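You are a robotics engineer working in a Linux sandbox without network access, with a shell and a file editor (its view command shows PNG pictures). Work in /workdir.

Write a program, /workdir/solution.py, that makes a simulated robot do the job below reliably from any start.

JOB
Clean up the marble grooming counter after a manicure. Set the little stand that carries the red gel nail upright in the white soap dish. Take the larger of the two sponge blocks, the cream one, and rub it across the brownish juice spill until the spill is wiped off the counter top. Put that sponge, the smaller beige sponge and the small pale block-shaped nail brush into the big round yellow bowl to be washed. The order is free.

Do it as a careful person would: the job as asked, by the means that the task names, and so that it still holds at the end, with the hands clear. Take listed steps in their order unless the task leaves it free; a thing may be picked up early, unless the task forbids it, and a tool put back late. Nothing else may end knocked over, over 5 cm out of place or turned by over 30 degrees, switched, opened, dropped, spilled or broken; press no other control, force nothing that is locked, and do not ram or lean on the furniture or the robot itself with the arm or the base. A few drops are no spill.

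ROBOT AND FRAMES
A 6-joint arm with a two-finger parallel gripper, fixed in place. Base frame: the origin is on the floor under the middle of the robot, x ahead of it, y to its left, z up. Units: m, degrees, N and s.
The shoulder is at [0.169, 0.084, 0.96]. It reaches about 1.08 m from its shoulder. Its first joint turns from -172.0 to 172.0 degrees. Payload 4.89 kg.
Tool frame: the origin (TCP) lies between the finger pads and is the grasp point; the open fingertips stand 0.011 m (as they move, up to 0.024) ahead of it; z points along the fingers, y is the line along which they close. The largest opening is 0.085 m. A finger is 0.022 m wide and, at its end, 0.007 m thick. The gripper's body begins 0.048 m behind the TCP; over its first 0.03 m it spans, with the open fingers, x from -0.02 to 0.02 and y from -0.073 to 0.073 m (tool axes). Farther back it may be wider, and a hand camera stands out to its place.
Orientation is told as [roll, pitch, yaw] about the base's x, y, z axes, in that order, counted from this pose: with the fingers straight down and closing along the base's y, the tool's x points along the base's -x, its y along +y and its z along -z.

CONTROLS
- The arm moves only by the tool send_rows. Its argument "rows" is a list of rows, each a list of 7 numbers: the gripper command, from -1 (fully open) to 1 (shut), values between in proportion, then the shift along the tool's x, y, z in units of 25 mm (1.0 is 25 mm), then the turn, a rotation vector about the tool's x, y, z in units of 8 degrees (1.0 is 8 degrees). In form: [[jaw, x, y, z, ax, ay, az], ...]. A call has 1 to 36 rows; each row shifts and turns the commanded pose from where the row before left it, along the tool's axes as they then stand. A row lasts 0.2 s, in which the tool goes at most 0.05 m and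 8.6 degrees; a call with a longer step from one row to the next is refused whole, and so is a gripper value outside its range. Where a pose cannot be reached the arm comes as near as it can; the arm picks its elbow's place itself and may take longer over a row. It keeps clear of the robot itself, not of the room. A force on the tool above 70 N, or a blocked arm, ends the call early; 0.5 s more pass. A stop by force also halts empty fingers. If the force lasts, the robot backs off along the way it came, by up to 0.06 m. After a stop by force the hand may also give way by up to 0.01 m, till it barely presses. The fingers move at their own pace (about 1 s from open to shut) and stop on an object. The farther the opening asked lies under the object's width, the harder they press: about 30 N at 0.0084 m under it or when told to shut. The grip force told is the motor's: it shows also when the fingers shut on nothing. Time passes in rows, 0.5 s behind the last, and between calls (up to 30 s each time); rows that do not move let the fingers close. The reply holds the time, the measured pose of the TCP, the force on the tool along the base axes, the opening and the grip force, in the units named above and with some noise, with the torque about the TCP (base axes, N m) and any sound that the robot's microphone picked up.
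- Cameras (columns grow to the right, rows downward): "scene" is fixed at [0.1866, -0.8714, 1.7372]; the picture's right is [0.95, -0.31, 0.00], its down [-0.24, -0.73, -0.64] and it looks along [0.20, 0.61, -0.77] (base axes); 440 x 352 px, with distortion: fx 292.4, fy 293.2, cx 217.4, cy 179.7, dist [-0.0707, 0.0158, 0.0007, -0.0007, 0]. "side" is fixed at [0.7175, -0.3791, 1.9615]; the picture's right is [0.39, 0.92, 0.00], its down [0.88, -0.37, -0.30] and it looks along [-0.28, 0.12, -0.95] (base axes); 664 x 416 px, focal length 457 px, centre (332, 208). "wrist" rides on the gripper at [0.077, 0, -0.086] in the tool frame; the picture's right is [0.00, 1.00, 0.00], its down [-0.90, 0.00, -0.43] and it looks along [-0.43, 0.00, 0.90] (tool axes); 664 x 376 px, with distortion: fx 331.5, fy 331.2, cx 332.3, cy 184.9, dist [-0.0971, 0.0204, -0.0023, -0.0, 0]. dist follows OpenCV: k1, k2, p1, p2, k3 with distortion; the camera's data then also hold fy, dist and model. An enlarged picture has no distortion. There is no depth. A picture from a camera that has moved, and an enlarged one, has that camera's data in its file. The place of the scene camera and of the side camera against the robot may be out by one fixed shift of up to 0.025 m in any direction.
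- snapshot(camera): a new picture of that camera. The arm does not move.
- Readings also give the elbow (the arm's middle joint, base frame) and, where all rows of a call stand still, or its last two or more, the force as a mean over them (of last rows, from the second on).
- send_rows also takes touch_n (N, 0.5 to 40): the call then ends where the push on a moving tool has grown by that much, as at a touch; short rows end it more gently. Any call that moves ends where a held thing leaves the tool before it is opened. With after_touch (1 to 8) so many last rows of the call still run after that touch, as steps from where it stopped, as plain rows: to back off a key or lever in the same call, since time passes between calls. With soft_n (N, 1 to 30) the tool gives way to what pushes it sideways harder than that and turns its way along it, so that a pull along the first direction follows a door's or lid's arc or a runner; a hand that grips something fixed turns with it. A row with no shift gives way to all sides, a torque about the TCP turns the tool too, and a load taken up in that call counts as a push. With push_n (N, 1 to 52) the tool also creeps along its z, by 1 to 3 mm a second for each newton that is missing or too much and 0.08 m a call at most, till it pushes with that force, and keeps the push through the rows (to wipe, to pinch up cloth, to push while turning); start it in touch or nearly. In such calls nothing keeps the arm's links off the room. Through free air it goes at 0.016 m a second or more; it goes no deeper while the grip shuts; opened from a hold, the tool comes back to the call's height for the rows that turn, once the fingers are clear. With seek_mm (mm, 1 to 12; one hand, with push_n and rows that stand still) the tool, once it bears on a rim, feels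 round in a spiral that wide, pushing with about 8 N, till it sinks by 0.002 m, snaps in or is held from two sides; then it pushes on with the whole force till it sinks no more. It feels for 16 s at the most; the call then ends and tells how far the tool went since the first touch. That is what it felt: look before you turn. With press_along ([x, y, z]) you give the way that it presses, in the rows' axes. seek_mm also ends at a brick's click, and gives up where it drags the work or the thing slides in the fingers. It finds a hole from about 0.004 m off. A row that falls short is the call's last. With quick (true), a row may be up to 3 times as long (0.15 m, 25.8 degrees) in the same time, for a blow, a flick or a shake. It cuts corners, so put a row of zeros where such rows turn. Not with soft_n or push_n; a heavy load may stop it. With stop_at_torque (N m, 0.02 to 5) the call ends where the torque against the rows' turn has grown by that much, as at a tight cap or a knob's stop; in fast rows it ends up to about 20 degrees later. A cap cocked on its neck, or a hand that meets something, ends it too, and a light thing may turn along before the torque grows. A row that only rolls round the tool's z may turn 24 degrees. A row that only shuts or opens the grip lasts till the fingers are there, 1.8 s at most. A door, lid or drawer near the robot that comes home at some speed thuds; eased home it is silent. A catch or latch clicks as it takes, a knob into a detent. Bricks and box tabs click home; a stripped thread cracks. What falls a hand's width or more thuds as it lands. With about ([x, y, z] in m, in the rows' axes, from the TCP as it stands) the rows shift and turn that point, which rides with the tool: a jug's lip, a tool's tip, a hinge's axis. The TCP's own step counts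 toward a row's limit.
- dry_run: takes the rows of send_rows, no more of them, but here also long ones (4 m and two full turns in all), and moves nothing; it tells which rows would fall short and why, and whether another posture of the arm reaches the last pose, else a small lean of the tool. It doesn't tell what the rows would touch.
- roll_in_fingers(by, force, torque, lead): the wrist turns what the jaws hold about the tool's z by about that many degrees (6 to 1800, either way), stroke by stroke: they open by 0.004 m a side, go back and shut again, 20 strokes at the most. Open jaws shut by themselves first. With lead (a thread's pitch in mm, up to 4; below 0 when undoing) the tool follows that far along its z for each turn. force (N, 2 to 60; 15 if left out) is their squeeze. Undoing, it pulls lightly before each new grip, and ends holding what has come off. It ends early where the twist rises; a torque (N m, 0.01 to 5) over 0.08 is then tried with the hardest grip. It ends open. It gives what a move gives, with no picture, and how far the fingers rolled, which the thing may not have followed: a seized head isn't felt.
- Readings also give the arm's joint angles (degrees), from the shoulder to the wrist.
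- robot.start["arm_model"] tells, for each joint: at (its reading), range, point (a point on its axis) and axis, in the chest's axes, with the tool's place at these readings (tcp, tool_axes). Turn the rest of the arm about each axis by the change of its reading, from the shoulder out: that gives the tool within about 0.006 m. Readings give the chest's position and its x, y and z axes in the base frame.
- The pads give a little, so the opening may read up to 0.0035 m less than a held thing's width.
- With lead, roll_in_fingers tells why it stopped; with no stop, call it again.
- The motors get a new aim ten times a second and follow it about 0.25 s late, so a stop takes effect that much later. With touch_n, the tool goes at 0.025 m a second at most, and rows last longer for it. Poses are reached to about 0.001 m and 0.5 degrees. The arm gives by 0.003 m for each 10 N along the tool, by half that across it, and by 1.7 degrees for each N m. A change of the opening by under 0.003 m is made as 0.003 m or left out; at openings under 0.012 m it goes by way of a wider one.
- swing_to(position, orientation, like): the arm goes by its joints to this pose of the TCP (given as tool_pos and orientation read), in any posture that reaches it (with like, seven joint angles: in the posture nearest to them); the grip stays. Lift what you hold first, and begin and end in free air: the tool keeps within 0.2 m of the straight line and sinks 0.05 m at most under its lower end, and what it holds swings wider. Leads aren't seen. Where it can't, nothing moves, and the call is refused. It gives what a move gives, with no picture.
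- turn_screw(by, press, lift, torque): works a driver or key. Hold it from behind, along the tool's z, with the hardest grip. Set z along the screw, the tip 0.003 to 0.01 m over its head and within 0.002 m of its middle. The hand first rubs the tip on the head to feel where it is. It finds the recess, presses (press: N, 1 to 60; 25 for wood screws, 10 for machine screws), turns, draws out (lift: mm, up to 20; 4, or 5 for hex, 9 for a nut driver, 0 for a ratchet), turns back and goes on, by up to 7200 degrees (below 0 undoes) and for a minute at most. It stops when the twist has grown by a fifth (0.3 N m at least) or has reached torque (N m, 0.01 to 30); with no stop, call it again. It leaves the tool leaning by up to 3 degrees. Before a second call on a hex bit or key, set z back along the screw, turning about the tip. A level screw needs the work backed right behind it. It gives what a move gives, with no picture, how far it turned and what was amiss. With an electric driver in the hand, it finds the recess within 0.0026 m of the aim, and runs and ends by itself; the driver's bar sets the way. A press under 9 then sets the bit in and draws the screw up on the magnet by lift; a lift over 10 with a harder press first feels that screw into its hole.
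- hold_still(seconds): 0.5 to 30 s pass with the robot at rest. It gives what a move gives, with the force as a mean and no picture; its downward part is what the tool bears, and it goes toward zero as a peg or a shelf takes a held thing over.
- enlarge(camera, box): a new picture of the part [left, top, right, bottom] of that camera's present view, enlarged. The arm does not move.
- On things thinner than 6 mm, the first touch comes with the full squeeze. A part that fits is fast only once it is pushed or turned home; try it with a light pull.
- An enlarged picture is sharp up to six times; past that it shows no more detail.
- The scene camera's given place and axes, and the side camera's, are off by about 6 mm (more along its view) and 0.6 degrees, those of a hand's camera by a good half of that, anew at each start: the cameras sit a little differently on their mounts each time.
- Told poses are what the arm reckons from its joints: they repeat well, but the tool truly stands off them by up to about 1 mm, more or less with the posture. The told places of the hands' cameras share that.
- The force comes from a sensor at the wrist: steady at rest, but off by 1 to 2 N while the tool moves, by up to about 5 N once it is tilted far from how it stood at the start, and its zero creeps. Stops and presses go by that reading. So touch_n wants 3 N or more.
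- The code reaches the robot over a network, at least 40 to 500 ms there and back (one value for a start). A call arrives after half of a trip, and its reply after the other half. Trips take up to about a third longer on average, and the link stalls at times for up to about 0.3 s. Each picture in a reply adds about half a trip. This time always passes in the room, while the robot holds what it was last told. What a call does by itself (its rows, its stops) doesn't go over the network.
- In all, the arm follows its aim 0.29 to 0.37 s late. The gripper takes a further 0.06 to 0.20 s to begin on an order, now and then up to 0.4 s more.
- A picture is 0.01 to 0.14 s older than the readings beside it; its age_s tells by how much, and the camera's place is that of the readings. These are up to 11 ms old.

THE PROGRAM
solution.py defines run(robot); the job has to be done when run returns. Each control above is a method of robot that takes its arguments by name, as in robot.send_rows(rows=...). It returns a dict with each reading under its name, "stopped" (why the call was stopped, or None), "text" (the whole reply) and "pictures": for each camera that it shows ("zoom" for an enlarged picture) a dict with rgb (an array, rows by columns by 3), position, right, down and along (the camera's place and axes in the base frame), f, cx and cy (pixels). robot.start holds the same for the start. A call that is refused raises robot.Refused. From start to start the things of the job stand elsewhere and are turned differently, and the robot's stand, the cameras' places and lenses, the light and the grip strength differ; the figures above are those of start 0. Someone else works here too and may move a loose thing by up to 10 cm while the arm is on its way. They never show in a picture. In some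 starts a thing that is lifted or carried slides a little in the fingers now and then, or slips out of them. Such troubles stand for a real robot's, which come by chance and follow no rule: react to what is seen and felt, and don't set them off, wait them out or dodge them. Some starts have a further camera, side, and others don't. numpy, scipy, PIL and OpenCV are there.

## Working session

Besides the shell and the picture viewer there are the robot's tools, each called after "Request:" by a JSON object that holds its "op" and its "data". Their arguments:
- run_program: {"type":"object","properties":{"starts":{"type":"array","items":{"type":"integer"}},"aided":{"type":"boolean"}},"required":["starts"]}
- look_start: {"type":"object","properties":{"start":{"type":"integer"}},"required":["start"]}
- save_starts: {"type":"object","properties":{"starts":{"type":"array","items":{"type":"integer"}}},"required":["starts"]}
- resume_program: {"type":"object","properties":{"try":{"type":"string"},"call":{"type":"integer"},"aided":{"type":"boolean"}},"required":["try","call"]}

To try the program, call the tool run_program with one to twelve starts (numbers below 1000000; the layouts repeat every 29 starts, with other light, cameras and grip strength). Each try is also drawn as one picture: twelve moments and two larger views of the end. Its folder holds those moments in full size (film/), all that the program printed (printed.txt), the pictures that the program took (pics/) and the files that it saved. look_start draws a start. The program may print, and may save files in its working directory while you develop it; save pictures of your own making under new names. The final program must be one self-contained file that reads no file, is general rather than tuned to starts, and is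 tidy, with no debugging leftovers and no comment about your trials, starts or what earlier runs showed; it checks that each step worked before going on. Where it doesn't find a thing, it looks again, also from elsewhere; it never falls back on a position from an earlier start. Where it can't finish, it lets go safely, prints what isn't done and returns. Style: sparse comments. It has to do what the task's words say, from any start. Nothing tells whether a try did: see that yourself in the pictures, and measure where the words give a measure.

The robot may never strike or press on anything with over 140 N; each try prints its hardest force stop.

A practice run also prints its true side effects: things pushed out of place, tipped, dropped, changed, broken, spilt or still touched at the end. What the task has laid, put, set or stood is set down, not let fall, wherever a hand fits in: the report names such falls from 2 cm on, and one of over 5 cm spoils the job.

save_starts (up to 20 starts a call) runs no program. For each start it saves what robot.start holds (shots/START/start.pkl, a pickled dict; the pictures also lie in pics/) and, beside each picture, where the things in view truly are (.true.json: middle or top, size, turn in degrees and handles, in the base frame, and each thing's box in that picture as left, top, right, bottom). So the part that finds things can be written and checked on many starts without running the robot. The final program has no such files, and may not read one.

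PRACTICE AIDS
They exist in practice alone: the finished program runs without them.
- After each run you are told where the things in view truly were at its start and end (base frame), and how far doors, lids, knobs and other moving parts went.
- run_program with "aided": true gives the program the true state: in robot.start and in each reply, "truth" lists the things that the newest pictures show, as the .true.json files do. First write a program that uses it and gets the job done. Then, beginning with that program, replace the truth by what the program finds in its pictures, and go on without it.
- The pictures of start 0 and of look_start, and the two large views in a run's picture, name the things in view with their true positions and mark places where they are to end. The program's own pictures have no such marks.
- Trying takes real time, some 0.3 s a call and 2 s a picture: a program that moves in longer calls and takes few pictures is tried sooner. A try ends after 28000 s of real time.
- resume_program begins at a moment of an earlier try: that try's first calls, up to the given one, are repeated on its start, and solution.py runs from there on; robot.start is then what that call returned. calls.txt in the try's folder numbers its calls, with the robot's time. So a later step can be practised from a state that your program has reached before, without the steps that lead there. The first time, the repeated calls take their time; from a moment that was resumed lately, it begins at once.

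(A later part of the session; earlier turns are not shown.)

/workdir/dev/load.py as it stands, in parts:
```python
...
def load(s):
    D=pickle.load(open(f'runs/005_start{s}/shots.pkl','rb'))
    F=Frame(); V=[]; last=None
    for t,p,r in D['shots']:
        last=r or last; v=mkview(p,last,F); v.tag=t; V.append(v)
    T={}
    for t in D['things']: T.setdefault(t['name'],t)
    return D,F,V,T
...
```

View /workdir/dev/m1.png

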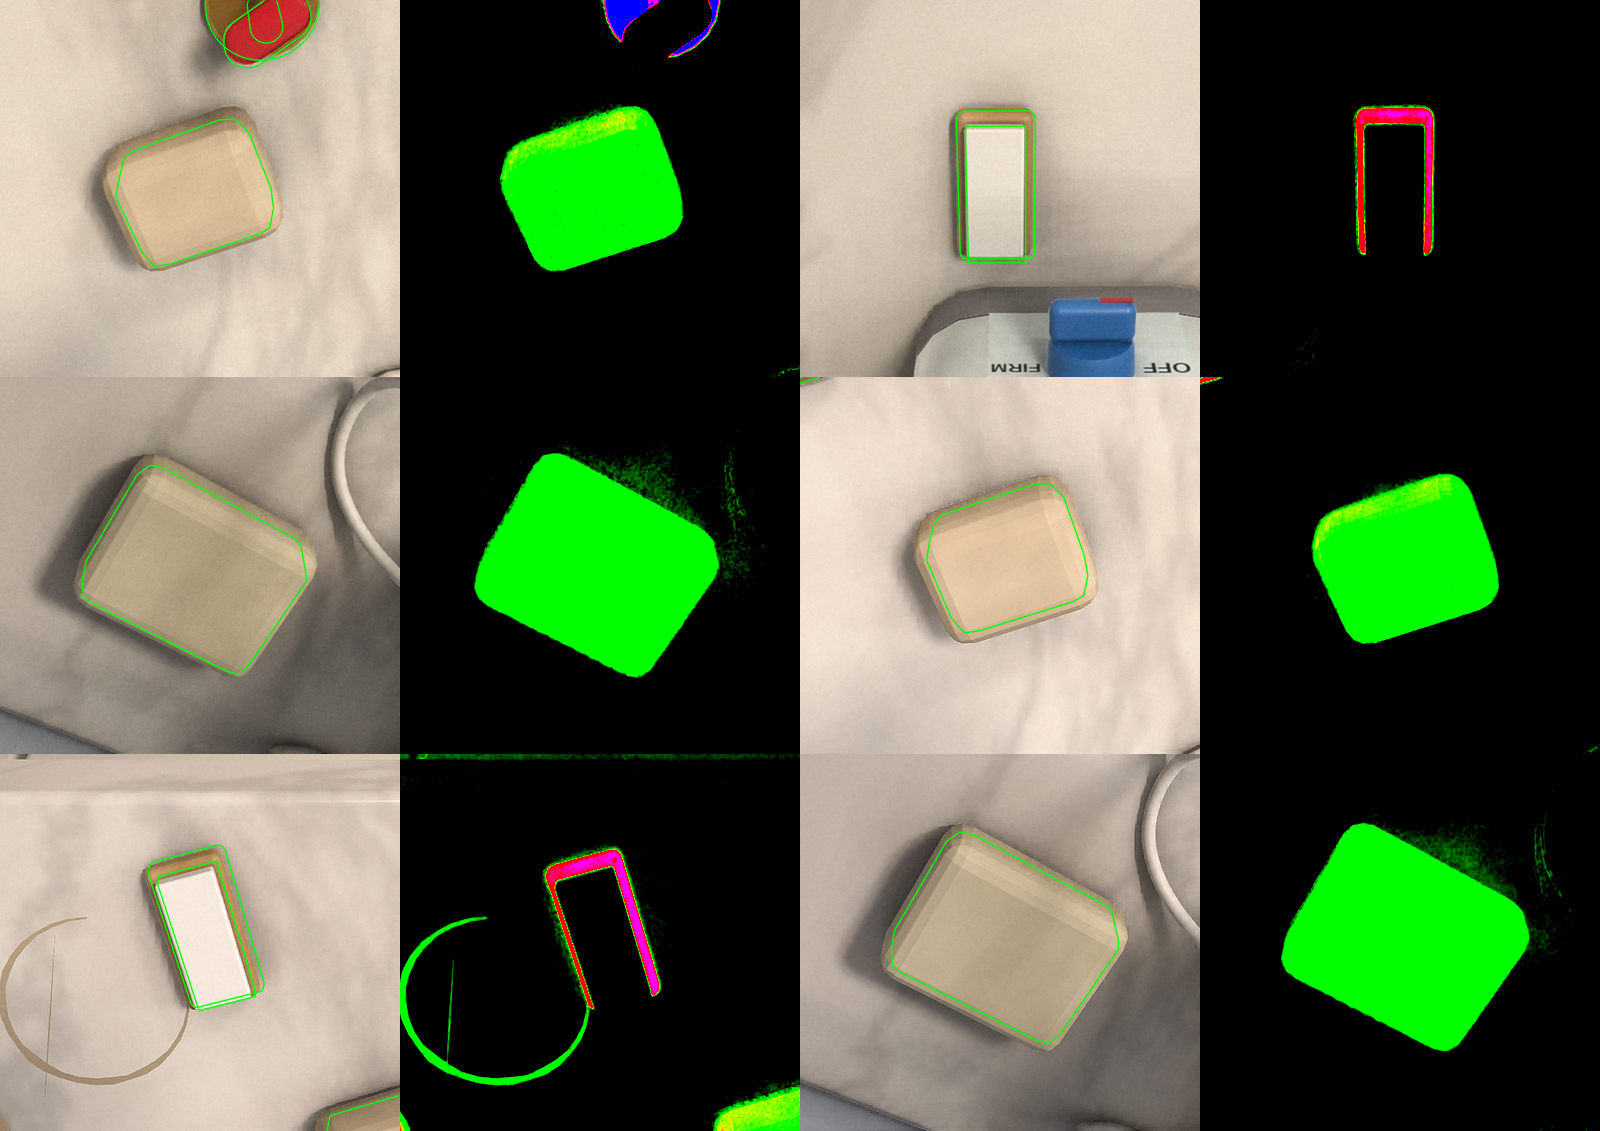

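```bash
cd /workdir && ls -R . | grep -v '^runs\|pics\|film' | head -80 && wc -l src/*.py dev/*.py
```

```text
.:
dev
shots
solution.py
src
start0

./dev:
base.py
cam.py
frame0.pkl
frame10.pkl
frame12.pkl
frame14.pkl
frame16.pkl
frame18.pkl
frame2.pkl
frame4.pkl
frame5.pkl
frame7.pkl
frame8.pkl
frame9.pkl
load.py
m1.png
m2.png
mont.py
t1.py
t2.py
t3.py
t4.py
t5.py
t6.py
t7.py
t8.py
t9.py


./runs:
002_start10
003_start3
004_start6
005_start0
005_start10
005_start12
005_start14
005_start16
005_start18
005_start2
005_start4
005_start5
005_start7
005_start8
005_start9

./runs/002_start10:

000_scene.json
000_scene.png
000_side.json
000_side.png
000_wrist.json
000_wrist.png

./runs/003_start3:
calls.txt
printed.txt
shots.pkl
solution.py

00_0s.png
01_0s.png
02_3s.png
03_3s.png
04_3s.png
05_9s.png
06_9s.png
07_14s.png
08_14s.png
09_14s.png
   54 src/00_head.py
  159 src/10_view.py
  226 src/20_find.py
   29 dev/base.py
   19 dev/cam.py
   35 dev/load.py
   12 dev/mont.py
   11 dev/t1.py
   14 dev/t2.py
    9 dev/t3.py
   12 dev/t4.py
   23 dev/t5.py
   14 dev/t6.py
   17 dev/t7.py
   22 dev/t8.py
   10 dev/t9.py
  666 total
```

```bash
cd /workdir && cat src/00_head.py src/10_view.py
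```

```text
import itertools

import cv2
import numpy as np
from scipy import ndimage, optimize
from scipy.spatial.transform import Rotation

COUNTER_HEIGHT = 0.84
COUNTER_DEPTH = 0.52
FULL_OPENING = 0.085
FINGERS_DOWN = np.diag([-1.0, 1.0, -1.0])
UP = np.array([0.0, 0.0, 1.0])


def about_z(degrees):
    return Rotation.from_euler('z', degrees, degrees=True).as_matrix()


def unit(v):
    return v / np.maximum(np.linalg.norm(v, axis=-1, keepdims=True), 1e-9)


def direction(degrees):
    return np.stack([np.cos(np.radians(degrees)), np.sin(np.radians(degrees))], -1)


def bearing(v):
    return np.degrees(np.arctan2(v[..., 1], v[..., 0]))


def wrap(degrees):
    return (degrees + 180) % 360 - 180


def fingertip(opening):
    """How far the fingertips stand ahead of the TCP."""
    return np.sqrt(0.0571 ** 2 - (opening / 2 - 0.0063) ** 2) - 0.0329


def hand_balls(opening):
    """Balls (x, y, z, radius) in the tool frame that cover the gripper and its camera."""
    y, z = 500 * opening, 1000 * fingertip(opening)
    knuckle = np.array([y + 24, z - 49])
    crank = np.array([np.interp(y, [0, 21, 42.5], v) for v in ([53, 60, 62], [-63, -73, -90])])
    finger = [(x, y + 3.5, z - d, 3.8) for x in (-7.5, 0, 7.5) for d in (3.8, 11, 19, 27, 34)]
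    finger += [(0, y + 7, z - d, 7) for d in (13, 23, 33)]
    finger += [(x, y + 13, z - 45, 8) for x in (-6, 6)]
    finger += [(x, *q, 8) for x in (-6, 6) for q in np.linspace(knuckle, crank, 5)]
    finger += [(x, *q, 8) for x in (-11, 11) for q in np.linspace((y + 6, z - 43), (13, -80), 4)]
    finger += [(0, 9, -67, 20), (0, 22, -86, 20), (-49, 5, -91, 10), (-49, 5, -110, 10)]
    balls = finger + [(x, -y, z, r) for x, y, z, r in finger]
    balls += [(*(27 * direction(a)), -112, 12) for a in range(0, 360, 30)]
    balls += [(0, 0, d, 40) for d in (-138, -165, -195)] + [(84, 0, -99, 21), (55, 0, -115, 10)]
    return np.array(balls) / 1000
class Frame:
    """The counter's frame: x along the front edge, y from it toward the robot, z up from the top."""

    def __init__(self):
        self.axes = np.eye(3)
        self.origin = COUNTER_HEIGHT * UP
        self.mount = np.zeros(6)
        self.marble = np.zeros(2)

    def point(self, p):
        return (np.asarray(p, float) - self.origin) @ self.axes

    def move(self, degrees, shift):
        self.axes = self.axes @ about_z(degrees)
        self.origin = self.origin + self.axes @ shift


class Grid:
    def __init__(self, low, high, step):
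        self.low, self.step = np.array(low[:2], float), step
        self.size = tuple(int(n) for n in np.ceil((np.array(high[:2]) - self.low) / step))
        self.cells = np.dstack(np.meshgrid(*(np.arange(n, dtype=np.float32) for n in self.size)))

    def point(self, cell):
        return self.low + np.asarray(cell, float) * self.step


class View:
    """An undistorted picture of the hand camera, with the fingers masked out."""

    def __init__(self, picture, frame, hand):
        self.frame, self.colours = frame, {}
        self.told_place = np.array(picture['position'], float)
        self.told_axes = np.column_stack([picture[k] for k in ('right', 'down', 'along')])
        self.K = np.array([[picture['f'], 0, picture['cx']],
                           [0, picture.get('fy', picture['f']), picture['cy']], [0, 0, 1.0]])
        self.rgb = cv2.undistort(np.ascontiguousarray(picture['rgb']), self.K,
                                 np.array(picture.get('dist', np.zeros(5)), float))
        self.valid = np.zeros(self.rgb.shape[:2], np.uint8)
        self.valid[2:-2, 2:-2] = 1
        depth = self.depth(hand[:, :3])
        for ball, d in zip(hand[depth > 0.035], depth[depth > 0.035]):
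            cv2.circle(self.valid, self.project(ball[:3]).astype(int).tolist(),
                       int((ball[3] + 0.005) / d * self.K[0, 0]), 0, -1)

    def camera(self, mount=None):
        mount = self.frame.mount if mount is None else mount
        place = self.frame.point(self.told_place + self.told_axes @ mount[:3])
        return place, self.frame.axes.T @ self.told_axes @ Rotation.from_rotvec(mount[3:]).as_matrix()

    def depth(self, points):
        place, axes = self.camera()
        return (np.asarray(points, float) - place) @ axes[:, 2]

    def project(self, points):
        place, axes = self.camera()
        q = (np.asarray(points, float) - place) @ axes @ self.K.T
        return q[..., :2] / np.maximum(q[..., 2:], 1e-3)

    def on_plane(self, pixels, z=0.0, mount=None):
        place, axes = self.camera(mount)
        pixels = np.asarray(pixels, float)
        rays = np.concatenate([pixels, np.ones_like(pixels[..., :1])], -1) @ np.linalg.inv(self.K).T @ axes.T
        return place + rays * (z - place[2]) / np.minimum(rays[..., 2:], -1e-3)

    def flatten(self, image, grid, z=0.0):
        """The image as it falls on a level plane, seen from above."""
        place, axes = self.camera()
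        H = self.K @ axes.T @ np.array([[grid.step, 0, grid.low[0] - place[0]],
                                        [0, grid.step, grid.low[1] - place[1]], [0, 0, z - place[2]]])
        flat = cv2.warpPerspective(image, H, grid.size, flags=cv2.INTER_LINEAR | cv2.WARP_INVERSE_MAP)
        flat[grid.cells @ H[2, :2] + H[2, 2] < 0.05] = 0
        return flat

    def seen(self, grid, z=0.0, border=1):
        return cv2.erode(self.flatten(self.valid, grid, z), np.ones((2 * border + 1,) * 2, np.uint8)) > 0

    def logs(self, blur=0.8):
        return np.log(cv2.GaussianBlur(self.rgb.astype(np.float32), (0, 0), blur) + 8)


def slopes(image):
    return np.dstack([cv2.Sobel(image, cv2.CV_32F, *axis) / 8 for axis in ((1, 0), (0, 1))])


def align_frame(views, frame, angles):
    """Lay the frame on the pair of lines made by the blue wall and the counter's front edge."""
    grid = Grid((-1.4, -1.4), (1.4, 1.4), 0.004)
    places, to_blue, to_bright = [], [], []
    for view in views:
        flat, seen = view.flatten(view.logs(1.2), grid), view.seen(grid, border=2)
        seen &= np.linalg.norm(grid.point(grid.cells) - view.camera()[0][:2], axis=-1) < 1.2
        places.append(grid.point(grid.cells[seen]))
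        for store, image, full in ((to_blue, flat[..., 2] - flat[..., 0], 0.03), (to_bright, flat.mean(-1), 0.03)):
            slope = slopes(image)[seen]
            store.append(slope / np.maximum(np.linalg.norm(slope, axis=-1, keepdims=True), full))
    places, to_blue, to_bright = (np.concatenate(a) for a in (places, to_blue, to_bright))
    depth, best = round(COUNTER_DEPTH / grid.step), (0, 0, 0)
    for angle in angles:
        normal = direction(angle + 90)
        rows = np.round((places @ normal + 2) / grid.step).astype(int)
        wall, edge = (ndimage.gaussian_filter1d(np.bincount(rows, -slope @ normal, 1001), 1.0)
                      for slope in (to_blue, to_bright))
        score = np.maximum(wall[:-depth], 0) * (ndimage.maximum_filter1d(abs(edge), 5)[depth:] + 0.5 * wall[:-depth].clip(0))
        best = max(best, (score.max(), angle, (score.argmax() + depth) * grid.step - 2))
    frame.move(best[1], [0, best[2], 0])
    return best[0]


def calibrate(views, frame):
    """Find the camera's mounting error and the top's height from marble patterns seen in several views."""
    grid = Grid((-0.55, -0.5), (0.9, -0.01), 0.0015)
    half, slack = 14, 9
    flats = []
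    for view in views:
        flat = view.flatten(view.logs().mean(-1), grid)
        seen = view.seen(grid, border=half + 4)
        seen &= np.linalg.norm(grid.point(grid.cells) - view.camera()[0][:2], axis=-1) < 0.45
        flats.append((np.clip(flat - cv2.GaussianBlur(flat, (0, 0), 4), -0.08, 0.08), seen))
    pairs = []
    for a, b in itertools.combinations(range(len(views)), 2):
        both = (flats[a][1] & flats[b][1])
        found = []
        for row in range(half + slack, grid.size[1] - half - slack, half):
            for col in range(half + slack, grid.size[0] - half - slack, half):
                if not both[row, col]:
                    continue
                patch = flats[a][0][row - half:row + half + 1, col - half:col + half + 1]
                area = flats[b][0][row - half - slack:row + half + slack + 1, col - half - slack:col + half + slack + 1]
                fit = cv2.matchTemplate(area, patch, cv2.TM_CCOEFF_NORMED)
                _, peak, _, (x, y) = cv2.minMaxLoc(fit)
                if peak < 0.6 or min(x, y) == 0 or max(x, y) == 2 * slack:
                    continue
                near = fit[y - 1:y + 2, x - 1:x + 2]
                slope = np.array([near[1, 2] - near[1, 0], near[2, 1] - near[0, 1]]) / 2
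                mixed = (near[0, 2] + near[2, 0] - near[0, 0] - near[2, 2]) / 4
                bend = np.array([[2 * peak - near[1, 0] - near[1, 2], mixed], [mixed, 2 * peak - near[0, 1] - near[2, 1]]])
                if np.linalg.eigvalsh(bend)[0] > 0.04:
                    found.append([(col, row), np.array([col + x, row + y]) - slack + np.linalg.solve(bend, slope)])
        if found:
            points = np.pad(grid.point(found), ((0, 0), (0, 0), (0, 1)))
            pairs.append((views[a], views[a].project(points[:, 0]), views[b], views[b].project(points[:, 1])))
    if sum(len(pair[1]) for pair in pairs) < 30:
        return False
    spread = np.array([0.004] * 3 + [0.007] * 3 + [0.005])

    def misfit(x):
        mount, z = (x * spread)[:6], (x * spread)[6]
        gaps = np.concatenate([a.on_plane(p, z, mount) - b.on_plane(q, z, mount) for a, p, b, q in pairs])[:, :2]
        size = np.linalg.norm(gaps, axis=1, keepdims=True) + 1e-9
        return np.concatenate([(gaps / size * np.sqrt(np.log1p((size / tolerance) ** 2))).ravel(), x])

    x = np.append(frame.mount, 0) / spread
    for tolerance in (0.003, 0.0015, 0.0007):
        x = optimize.least_squares(misfit, x).x
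    frame.mount = (x * spread)[:6]
    frame.move(0, (x * spread)[6] * UP)
    frame.debug = (sum(len(pair[1]) for pair in pairs), np.median(np.abs(misfit(x))), pairs)
    return True
```

```bash
cd /workdir && cat src/20_find.py dev/load.py dev/base.py dev/t8.py dev/mont.py
```

```text
# Ranges of warmth, log(red / blue), and of greenness, both counted from the marble's tint.
COLOURS = {
    'beige': (0.07, 0.31, 0.005, 0.10),
    'brown': (0.26, 0.90, -0.05, 0.13),
    'yellow': (0.25, 3.0, 0.065, 1.0),
    'red': (0.62, 3.0, -2.0, -0.30),
    'teal': (-3.0, -0.35, 0.22, 2.0),
    'blue': (-3.0, -0.55, -0.15, 0.22),
    'pink': (-0.12, 0.38, -0.6, -0.08),
    'marble': (-0.22, 0.2, -0.06, 0.06),
}


def tint_of(view):
    logs = view.logs(0.7)
    return np.dstack([logs[..., 0] - logs[..., 2], logs[..., 1] - (logs[..., 0] + logs[..., 2]) / 2])


def marble_tint(views):
    grid, samples = Grid((-0.6, -0.45), (0.8, -0.02), 0.005), []
    for view in views:
        top = view.flatten(view.rgb, grid).max(-1)
        tint = view.flatten(tint_of(view), grid)[view.seen(grid) & (top > 80) & (top < 240)]
        samples.append(tint[(abs(tint[:, 0]) < 0.35) & (abs(tint[:, 1]) < 0.08)])
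    return np.median(np.concatenate(samples), 0)


def colour_of(view, colour):
    """Per pixel, how well it fits the named colour, from 0 to 1."""
    if colour not in view.colours:
        tint, fit = tint_of(view) - view.frame.marble, 1.0
        for values, low, high, soft in ((tint[..., 0], *COLOURS[colour][:2], 0.06),
                                        (tint[..., 1], *COLOURS[colour][2:], 0.03)):
            fit = np.minimum(fit, np.minimum(values - low, high - values) / soft + 0.5)
        view.colours[colour] = np.maximum(fit, 0).astype(np.float32)
    return view.colours[colour]


def disc(radius, *heights, at=(0, 0)):
    return np.array([(*(radius * d + at), z) for z in heights for d in direction(np.arange(0, 360, 12))])


def block(size, foot=0.0, bevel=0.0, at=(0, 0)):
    half = np.array(size) / 2
    signs = np.array(list(itertools.product((-1, 1), repeat=3)))
    corners = [signs * (half - bevel * (1 - axis)) for axis in (*np.eye(3), np.full(3, 0.58))]
    return np.concatenate(corners) + (*at, foot + half[2])


class Shape:
    """Convex coloured parts, listed from hindmost to foremost; the last coloured one is searched for."""

    def __init__(self, parts, period=180, tipped=(0, 0)):
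        self.tipped = tipped
        turn = Rotation.from_euler('xy', tipped, degrees=True).as_matrix()
        points = np.concatenate([p for _, p in parts]) @ turn.T
        self.offset = -UP * points[:, 2].min() if any(tipped) else np.zeros(3)
        self.turn = turn
        self.parts = [(colour, p @ turn.T + self.offset) for colour, p in parts]
        self.points = points + self.offset
        self.colours = list(dict.fromkeys(colour for colour, _ in parts if colour))
        self.key, key_points = [part for part in self.parts if part[0]][-1]
        self.level = key_points[:, 2].mean()
        self.radius = np.linalg.norm(self.points[:, :2], axis=1).max()
        self.period = period


class Found:
    def __init__(self, shape, place, yaw, score):
        self.shape, self.place, self.yaw, self.score = shape, np.array(place, float), yaw, score

    def world(self, points):
        return np.asarray(points, float) @ about_z(self.yaw).T + self.place

    @property
    def points(self):
        return self.world(self.shape.points)

    @property
    def middle(self):
        return self.world((self.shape.points.min(0) + self.shape.points.max(0)) / 2)


def sponge_shapes(length, width, height):
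    sizes = ((length, width, height), (length, height, width), (width, height, length))
    return [Shape([('beige', block(size, bevel=0.007))]) for size in sizes]


def stand_parts(colour):
    nail = np.concatenate([disc(0.0066, 0.028, 0.032, at=(x, 0)) for x in (-0.0064, 0.0064)])
    return [('yellow', disc(0.017, 0, 0.005)), ('yellow', disc(0.0045, 0.005, 0.028)), (colour, nail)]


def brush_shapes():
    back = ('brown', block((0.05, 0.024, 0.007), -0.0065, 0.002))
    bristles = (None, block((0.044, 0.018, 0.006), 0.0005))
    return [Shape([back, bristles], tipped=(1e-6, 0)), Shape([bristles, back], tipped=(180, 0)),
            Shape([bristles, back], 360, tipped=(90, 0))]


def stand_shapes():
    parts = stand_parts('red')
    crosswise = [(colour, points @ about_z(90).T) for colour, points in parts]
    return [Shape(parts), Shape(crosswise, 360, tipped=(0, 110)), Shape(parts, 360, tipped=(0, 98))]


SHAPES = {
    'bowl': [Shape([('yellow', np.concatenate([disc(0.074, 0), disc(0.1, 0.089)]))], 0)],
    'flosser': [Shape([('blue', block((0.024, 0.02, 0.024), 0.038, 0.006))], 0)],
    'lamp': [Shape([('pink', disc(0.0095, 0.089, 0.095))], 0)],
    'heater': [Shape([('pink', block((0.24, 0.11, 0.06), 0, 0.015)),
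                      ('pink', block((0.225, 0.088, 0.068), 0.06, 0.015, at=(0, -0.01)))], 0)],
    'teal stand': [Shape(stand_parts('teal'))],
    'stand': stand_shapes(),
    'brush': brush_shapes(),
    'small sponge': sponge_shapes(0.044, 0.035, 0.028),
    'large sponge': sponge_shapes(0.071, 0.054, 0.03),
}


def outline(canvas, pixels, value):
    cv2.fillConvexPoly(canvas, cv2.convexHull(np.round(pixels * 16).astype(np.int32)), value, shift=4)


def evidence(view, colour, hidden_by):
    """Per pixel +1 for the colour, -1 against it, and 0 where the hand or a like-coloured thing hides it."""
    known = view.valid.astype(np.float32)
    if hidden_by is not None and colour in ('yellow', 'brown', 'beige') and view.depth(hidden_by.points).min() > 0.02:
        outline(known, view.project(hidden_by.points), 0)
    return np.dstack([(2 * colour_of(view, colour) - 1) * known, known])


def match(looks, shape, centre, reach, step, yaws):
    """Best place and yaw near centre, by comparing the shape's drawing with each view."""
    rim = max(2, round(max(0.004, 0.2 * shape.radius) / step))
    slack, level = int(np.ceil(reach / step)), centre[2] + shape.level
    total, weight = np.zeros((2, len(yaws), 2 * slack + 1, 2 * slack + 1), np.float32)
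    for view, maps in looks:
        eye = view.camera()[0] - centre
        parts = [[points @ about_z(yaw).T for _, points in shape.parts] for yaw in yaws]
        parts = [[(eye + (p - eye) * (shape.level - eye[2]) / (p[:, 2:] - eye[2]))[:, :2] / step for p in drawing]
                 for drawing in parts]
        half = int(max(abs(p).max() for drawing in parts for p in drawing)) + rim + 1
        if half * step > 2 * shape.radius + 0.05:
            continue
        grid = Grid(centre - (half + slack) * step, centre + (half + slack + 0.5) * step, step)
        flats = {colour: cv2.split(view.flatten(maps[colour], grid, level)) for colour in shape.colours}
        for i, drawing in enumerate(parts):
            labels = np.zeros((2 * half + 1,) * 2, np.uint8)
            for (colour, _), pixels in zip(shape.parts, drawing):
                outline(labels, pixels + half, shape.colours.index(colour) + 1 if colour else 99)
            for label, colour in enumerate(shape.colours, 1):
                inside = labels == label
                near = cv2.dilate(inside.view(np.uint8), cv2.getStructuringElement(cv2.MORPH_ELLIPSE, (2 * rim + 1,) * 2))
                outside = ((near > 0) | (labels == 99)) & ~inside
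                pattern = (inside / max(inside.sum(), 1) - outside / max(outside.sum(), 1)).astype(np.float32)
                share = (2 if colour == shape.key else 1) / (len(shape.colours) + 1) / 2
                total[i] += share * cv2.matchTemplate(flats[colour][0], pattern, cv2.TM_CCORR)
                weight[i] += share * cv2.matchTemplate(flats[colour][1], abs(pattern), cv2.TM_CCORR)
    score = total / np.maximum(weight, 0.75)
    i, row, col = np.unravel_index(score.argmax(), score.shape)
    return Found(shape, centre + np.array([col - slack, row - slack, 0]) * step, yaws[i], float(score.max()))


def find(views, shapes, low, high, sees, hidden_by=None, z=0.0):
    """Best fit of any of the shapes between the corners low and high."""
    colours = {colour for shape in shapes for colour in shape.colours}
    looks = [(view, {colour: evidence(view, colour, hidden_by) for colour in colours}) for view in views]
    fits = []
    for shape in shapes:
        reach, step = max(0.03, 0.7 * shape.radius), max(0.0015, shape.radius / 20)
        tiles = Grid(low, np.array(high) + 2 * reach, reach / 10)
        shown = sum(view.flatten(maps[shape.key][..., 0], tiles, z + shape.level) > 0.2 for view, maps in looks)
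        cells = np.argwhere(shown >= (2 if len(views) > 3 else 1))[:, ::-1]
        yaws = np.arange(0, shape.period or 1, 22.5)
        for tile, count in zip(*np.unique((cells + 10) // 20, axis=0, return_counts=True)):
            centre = np.append(tiles.point(tile * 20), z)
            spot = np.append(tiles.point(cells[((cells + 10) // 20 == tile).all(1)].mean(0)), z + shape.level)
            chosen = [look for look in looks if sees(look[0], spot)]
            if count >= 3 and chosen:
                fits.append(match(chosen, shape, centre, 1.2 * reach, step, yaws))
    best = None
    for fit in sorted(fits, key=lambda fit: -fit.score)[:4]:
        shape = fit.shape
        chosen = [look for look in looks if sees(look[0], fit.place + shape.level * UP)]
        for step, turn in ((max(0.001, shape.radius / 40), 4.0), (max(0.0005, shape.radius / 100), 1.0)):
            yaws = fit.yaw + turn * np.arange(-3, 4) if shape.period else [0.0]
            fit = match(chosen, shape, fit.place, 8 * step, step, yaws)
        fit.score -= 0.05 * (shape is not shapes[0])
        if best is None or fit.score > best.score:
            best = fit
    return best


DISH = Shape([('marble', np.concatenate([disc(1, 0) * (0.042, 0.033, 0), disc(1, 0.047) * (0.058, 0.045, 1)]))])


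def find_dish(views, low, high):
    """The white dish hardly differs from the marble, so it is found by the oval edge of its rim."""
    def fit(low, high, step, yaws):
        half = int(0.06 / step) + 3
        grid = Grid(np.array(low[:2]) - half * step, np.array(high[:2]) + half * step, step)
        edges, known = np.zeros(grid.size[::-1], complex), 0.0
        for view in views:
            seen = view.seen(grid, 0.047, 2) & (np.linalg.norm(grid.point(grid.cells) - view.camera()[0][:2], axis=-1) < 0.45)
            slope = slopes(view.flatten(view.logs(0.7 + 200 * step).mean(-1), grid, 0.047)) @ (1, 1j) / step
            white = view.flatten(colour_of(view, 'marble'), grid, 0.047)
            edges += seen * white * slope ** 2 / (abs(slope) ** 2 + 8 ** 2)
            known = known + seen.astype(np.float32)
        best = Found(DISH, np.zeros(3), 0, -1)
        y, x = np.mgrid[-half:half + 1, -half:half + 1] * step
        for yaw in yaws:
            local = (x + 1j * y) * np.exp(-1j * np.radians(yaw))
            normal = local.real / 0.0578 ** 2 + 1j * local.imag / 0.045 ** 2 + 1e-9
            gap = (np.hypot(local.real / 0.0578, local.imag / 0.045) - 1) * 0.05
            band = np.exp(-(gap / step) ** 2)
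            pattern = band * (normal / abs(normal) * np.exp(1j * np.radians(yaw))) ** 2 / band.sum()
            total, more, weight = (cv2.matchTemplate(a.astype(np.float32), b.astype(np.float32), cv2.TM_CCORR) for a, b in (
                (edges.real, pattern.real), (edges.imag, pattern.imag), (known, abs(pattern))))
            _, score, _, cell = cv2.minMaxLoc((total + more) / np.maximum(weight, min(len(views), 2) * 0.8))
            if score > best.score:
                best = Found(DISH, np.append(grid.point(np.array(cell) + half), 0), yaw, score)
        return best

    rough = fit(low, high, 0.002, np.arange(0, 180, 12))
    return fit(rough.place - 0.005, rough.place + 0.005, 0.001, rough.yaw + np.arange(-9, 10, 3))
import sys,pickle,glob,time;sys.path.insert(0,'dev')
from mont import mont
import numpy as np
for f in sorted(glob.glob('src/*.py')): exec(compile(open(f).read(),f,'exec'))
np.set_printoptions(precision=4,suppress=True,linewidth=160)
STARTS=(0,2,4,5,7,8,9,10,12,14,16,18)
def mkview(p,r,F):
    R=F.axes.T@Rotation.from_euler('xyz',r['orientation'],degrees=True).as_matrix()@FINGERS_DOWN
    h=hand_balls(min(r['gripper_width'],0.085)); h[:,:3]=F.point(r['tool_pos'])+h[:,:3]@R.T
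    return View(p,F,h)
def load(s):
    D=pickle.load(open(f'runs/005_start{s}/shots.pkl','rb'))
    F=Frame(); V=[]; last=None
    for t,p,r in D['shots']:
        last=r or last; v=mkview(p,last,F); v.tag=t; V.append(v)
    T={}
    for t in D['things']: T.setdefault(t['name'],t)
    return D,F,V,T
def loadc(s):
    D,F,V,T=load(s); F.axes,F.origin,F.mount=pickle.load(open(f'dev/frame{s}.pkl','rb'))
    P={k:F.point(t.get('centre',t.get('top'))) for k,t in T.items()}
    return D,F,V,T,P
def overlay(v,founds,im=None,k=1):
    im=cv2.resize(v.rgb[...,::-1],None,fx=k,fy=k,interpolation=cv2.INTER_CUBIC) if im is None else im
    for f in founds:
        for c,p in f.shape.parts:
            q=f.world(p)
            if v.depth(q).min()>.02: cv2.polylines(im,[cv2.convexHull((((v.project(q)+.5)*k-.5)*16).astype(np.int32))],True,(0,255,0),1,cv2.LINE_AA,4)
    return im
def true_found(F,T,k,shape):
    t=T[k]; p=F.point(t['centre'])*[1,1,0]
    if 'corners' in t:
        c=F.point(t['corners']); e=max((c[1]-c[0],c[2]-c[1]),key=np.linalg.norm); yaw=bearing(e)
    else: yaw=t['yaw']-bearing(F.axes[:,0])+(90 if 'nail s' in k else 0)
    return Found(shape,p,yaw,1)
import numpy as np, cv2, pickle, time
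from scipy.spatial.transform import Rotation as Rot
R0=np.diag([-1.,1,-1])
def rot_of(o): return Rot.from_euler('xyz',o,degrees=True).as_matrix()@R0
def ori_of(R): return Rot.from_matrix(R@R0).as_euler('xyz',degrees=True)
def down(yaw): return rot_of([0,0,yaw])
class Arm:
    def __init__(s,robot):
        s.r=robot; s.last=robot.start; s.jaw=-1.
    @property
    def p(s): return np.array(s.last['tool_pos'])
    @property
    def R(s): return rot_of(s.last['orientation'])
    def rows(s,way,step=0.045,turn=8.):
        p,R=s.p,s.R; out=[]
        for q,Q in way:
            q=np.array(q,float); w=Rot.from_matrix(R.T@Q).as_rotvec()
            n=max(1,int(np.ceil(max(np.linalg.norm(q-p)/step,np.degrees(np.linalg.norm(w))/turn))))
            d=(q-p)/n; dR=Rot.from_rotvec(w/n).as_matrix()
            for i in range(n):
                out.append([s.jaw,*(R.T@d/0.025),*(np.degrees(w/n)/8)]); R=R@dR
            p=q
        return [[float(x) for x in r] for r in out]
    def go(s,*way,step=0.045,turn=8.,**k):
        rows=s.rows(way,step,turn)
        for i in range(0,len(rows),36):
            s.last=s.r.send_rows(rows=rows[i:i+36],**k)
            if s.last['stopped']: break
        return s.last
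exec(open('dev/load.py').read())
def sees(v,p):
    u=v.project(p); return 5<u[0]<659 and 5<u[1]<371 and v.valid[int(u[1]),int(u[0])] and np.hypot(*(p-v.camera()[0])[:2])<0.5
NAMES={'bowl':'spinbowl','stand':'gel nail stand','brush':'nail brush','small sponge':'makeup sponge','large sponge':'face sponge','flosser':'flosser dial','lamp':'nail lamp button','heater':'roller heater'}
for s in [int(a) for a in sys.argv[1:]] or STARTS:
    D,F,V,T,P=loadc(s); S=V[:10]
    F.marble=marble_tint(S); print(s,F.marble,np.ptp([marble_tint([v]) for v in V[3:10]],axis=0))
    bowl=None
    def sees2(v,p):
        if not sees(v,p): return False
        if bowl is None: return True
        q=np.linspace(p,v.camera()[0],80)-bowl.place
        return not ((q[:,2]<.089)&(np.hypot(q[:,0],q[:,1])<.074+q[:,2]*.29)).any()
    for n in list(SHAPES)+['dish']:
        t0=time.time()
        f=find_dish(S,(-.6,-.45),(.8,-.04)) if n=='dish' else find(S,SHAPES[n],(-.6,-.5),(.85,0),sees2,bowl)
        if n=='bowl': bowl=f
        k=NAMES.get(n,'soap dish' if n=='dish' else None)
        e=((f.place-P[k])[:2]*1000).round(1) if k in P else (f.place-P['makeup sponge'])[:2].round(3)
        y=round((f.yaw+bearing(F.axes[:,0])-T[k]['yaw']+90)%180-90) if k in T and 'yaw' in T[k] and f.shape.period else ''
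        print(f'  {n[:7]}{SHAPES[n].index(f.shape) if n!="dish" else ""} {f.score:.2f} {e} {y} {time.time()-t0:.0f}s',end=';')
    print()
import sys,cv2,numpy as np
def mont(files,out,cols,scale=1.0,labels=None):
    ims=[cv2.imread(f) if isinstance(f,str) else f for f in files]
    h=max(i.shape[0] for i in ims);w=max(i.shape[1] for i in ims)
    rows=(len(ims)+cols-1)//cols
    M=np.zeros((rows*h,cols*w,3),np.uint8)
    for k,i in enumerate(ims):
        i=i.copy()
        if labels: cv2.putText(i,str(labels[k]),(4,16),0,0.55,(0,0,255),2)
        M[k//cols*h:k//cols*h+i.shape[0],k%cols*w:k%cols*w+i.shape[1]]=i
    if scale!=1: M=cv2.resize(M,None,fx=scale,fy=scale,interpolation=cv2.INTER_AREA if scale<1 else cv2.INTER_CUBIC)
    cv2.imwrite(out,M)
```

```bash
cd /workdir && cat solution.py && python - <<'E'
import json
d=json.load(open('shots/4/pics/000_scene.true.json')) if __import__('os').path.exists('shots/4/pics/000_scene.true.json') else None
import glob
print(glob.glob('shots/4/*')+glob.glob('shots/4/pics/*'))
E
```

```text
import numpy as np, cv2, pickle, time
from scipy.spatial.transform import Rotation as Rot
R0=np.diag([-1.,1,-1])
def rot_of(o): return Rot.from_euler('xyz',o,degrees=True).as_matrix()@R0
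def ori_of(R): return Rot.from_matrix(R@R0).as_euler('xyz',degrees=True)
def down(yaw): return rot_of([0,0,yaw])
class Arm:
    def __init__(s,robot):
        s.r=robot; s.last=robot.start; s.jaw=-1.
    @property
    def p(s): return np.array(s.last['tool_pos'])
    @property
    def R(s): return rot_of(s.last['orientation'])
    def rows(s,way,step=0.045,turn=8.):
        p,R=s.p,s.R; out=[]
        for q,Q in way:
            q=np.array(q,float); w=Rot.from_matrix(R.T@Q).as_rotvec()
            n=max(1,int(np.ceil(max(np.linalg.norm(q-p)/step,np.degrees(np.linalg.norm(w))/turn))))
            d=(q-p)/n; dR=Rot.from_rotvec(w/n).as_matrix()
            for i in range(n):
                out.append([s.jaw,*(R.T@d/0.025),*(np.degrees(w/n)/8)]); R=R@dR
            p=q
        return [[float(x) for x in r] for r in out]
    def go(s,*way,step=0.045,turn=8.,**k):
        rows=s.rows(way,step,turn)
        for i in range(0,len(rows),36):
            s.last=s.r.send_rows(rows=rows[i:i+36],**k)
            if s.last['stopped']: break
        return s.last
def run(robot):
    a=Arm(robot)
    T={}
    for t in robot.start['truth']: T.setdefault(t['name'],t)
    shots=[]; things=[]
    def snap(tag,cam='wrist'):
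        r=robot.snapshot(camera=cam); shots.append((tag,r['pictures'][cam],{k:v for k,v in a.last.items() if k!='pictures'})); things.extend(r['truth'])
    U=np.array([1,1,0])/2**.5; V=np.array([-1,1,0])/2**.5
    def go(p,R):
        rows=a.rows([(p,R)])+[[-1,0,0,0,0,0,0]]
        for i in range(0,len(rows),36): a.last=robot.send_rows(rows=rows[i:i+36])
        if np.linalg.norm(a.p-p)>0.004: print('short',p,a.p,a.last['stopped'])
    p0=a.p; az=np.degrees(np.arctan2(p0[1],p0[0])); p0[2]=1.28
    for d in (-65,0,65):
        go(p0,down(az+d)); snap('pan')
    ms=np.array(T['makeup sponge']['centre']); edge=ms@V+0.125
    def station(u,v,h,head,tilt):
        R=down(head+45)@Rot.from_euler('y',tilt,degrees=True).as_matrix()
        cam=u*U+(edge+v)*V+[0,0,0.84+h]
        go(cam-R@np.array([0.077,0,-0.086]),R); snap('survey')
    station(-0.2,-0.02,0.45,-90,0)
    station(-0.1,-0.22,0.47,-130,10)
    station(0.1,-0.2,0.45,-90,22)
    station(0.3,-0.28,0.45,-20,15)
    station(0.45,-0.33,0.42,60,0)
    station(0.62,-0.05,0.36,-110,10)
    station(0.35,0.05,0.42,-90,0)
    def look(tag,target,dist,yaw,size):
        R=down(yaw)
        along=R@np.array([-0.43,0,0.9]); cam=np.array(target)-along*dist
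        go(cam-R@np.array([0.077,0,-0.086]),R); snap(tag)
        w=size/dist*332
        r=robot.enlarge(camera='wrist',box=[int(332-w),int(185-w*.566),int(332+w),int(185+w*.566)]); shots.append((tag+'z',r['pictures']['zoom'],None))
    st=np.array(T['gel nail stand']['centre']); b=np.array(T['spinbowl']['top'])
    look('ms',ms,0.3,-45,0.1)
    go(a.p*[1,1,0]+[0,0,1.15],a.R)
    look('brush',T['nail brush']['centre'],0.33,-45,0.1)
    go(ms*[1,1,0]+[0,0,1.1],a.R)
    look('dish',T['soap dish'].get('top') or T['soap dish']['centre'],0.33,-45,0.14)
    look('fs',T['face sponge']['centre'],0.42,-20,0.12)
    pickle.dump(dict(shots=shots,things=things,start=robot.start),open('shots.pkl','wb'))
['shots/4/start.pkl', 'shots/4/pics', 'shots/4/pics/000_wrist.true.json', 'shots/4/pics/000_scene.png', 'shots/4/pics/000_side.true.json', 'shots/4/pics/000_wrist.json', 'shots/4/pics/000_scene.json', 'shots/4/pics/000_scene.true.json', 'shots/4/pics/000_wrist.png', 'shots/4/pics/000_side.json', 'shots/4/pics/000_side.png']
```

View /workdir/start0/pics/000_side.png

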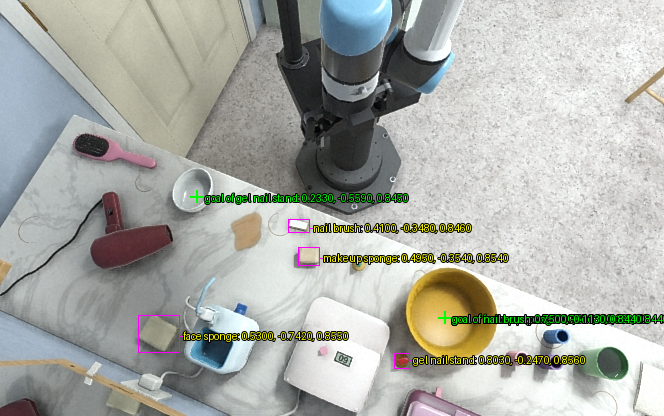

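```bash
cd /workdir && python - <<'E'
import json
d=json.load(open('shots/0/pics/000_side.true.json'))
ts=d if isinstance(d,list) else d.get('things',d)
for t in ts: print({k:v for k,v in t.items() if k not in('box',)})
E
```

```text
{'name': 'gel nail stand', 'centre': [0.803, -0.247, 0.856], 'size': [0.034, 0.034, 0.032], 'yaw': 171.0, 'tilt': 0, 'foot_top_z': [0.84, 0.872]}
{'name': 'soap dish', 'top': [0.233, -0.559, 0.845], 'size': [0.07, 0.05], 'yaw': -45.0}
{'name': 'face sponge', 'centre': [0.53, -0.742, 0.855], 'corners': [[0.54, -0.699, 0.858], [0.486, -0.745, 0.858], [0.521, -0.786, 0.858], [0.575, -0.74, 0.858]], 'top_z': 0.87}
{'name': 'spinbowl', 'top': [0.75, -0.113, 0.844], 'size': [0.112, 0.112], 'yaw': -45.0}
{'name': 'makeup sponge', 'centre': [0.495, -0.354, 0.854], 'corners': [[0.52, -0.341, 0.854], [0.488, -0.326, 0.854], [0.47, -0.366, 0.854], [0.501, -0.381, 0.854]], 'top_z': 0.868}
{'name': 'nail brush', 'centre': [0.41, -0.348, 0.846], 'size': [0.05, 0.024, 0.013], 'yaw': -126.0, 'tilt': 0, 'foot_top_z': [0.84, 0.853]}
```

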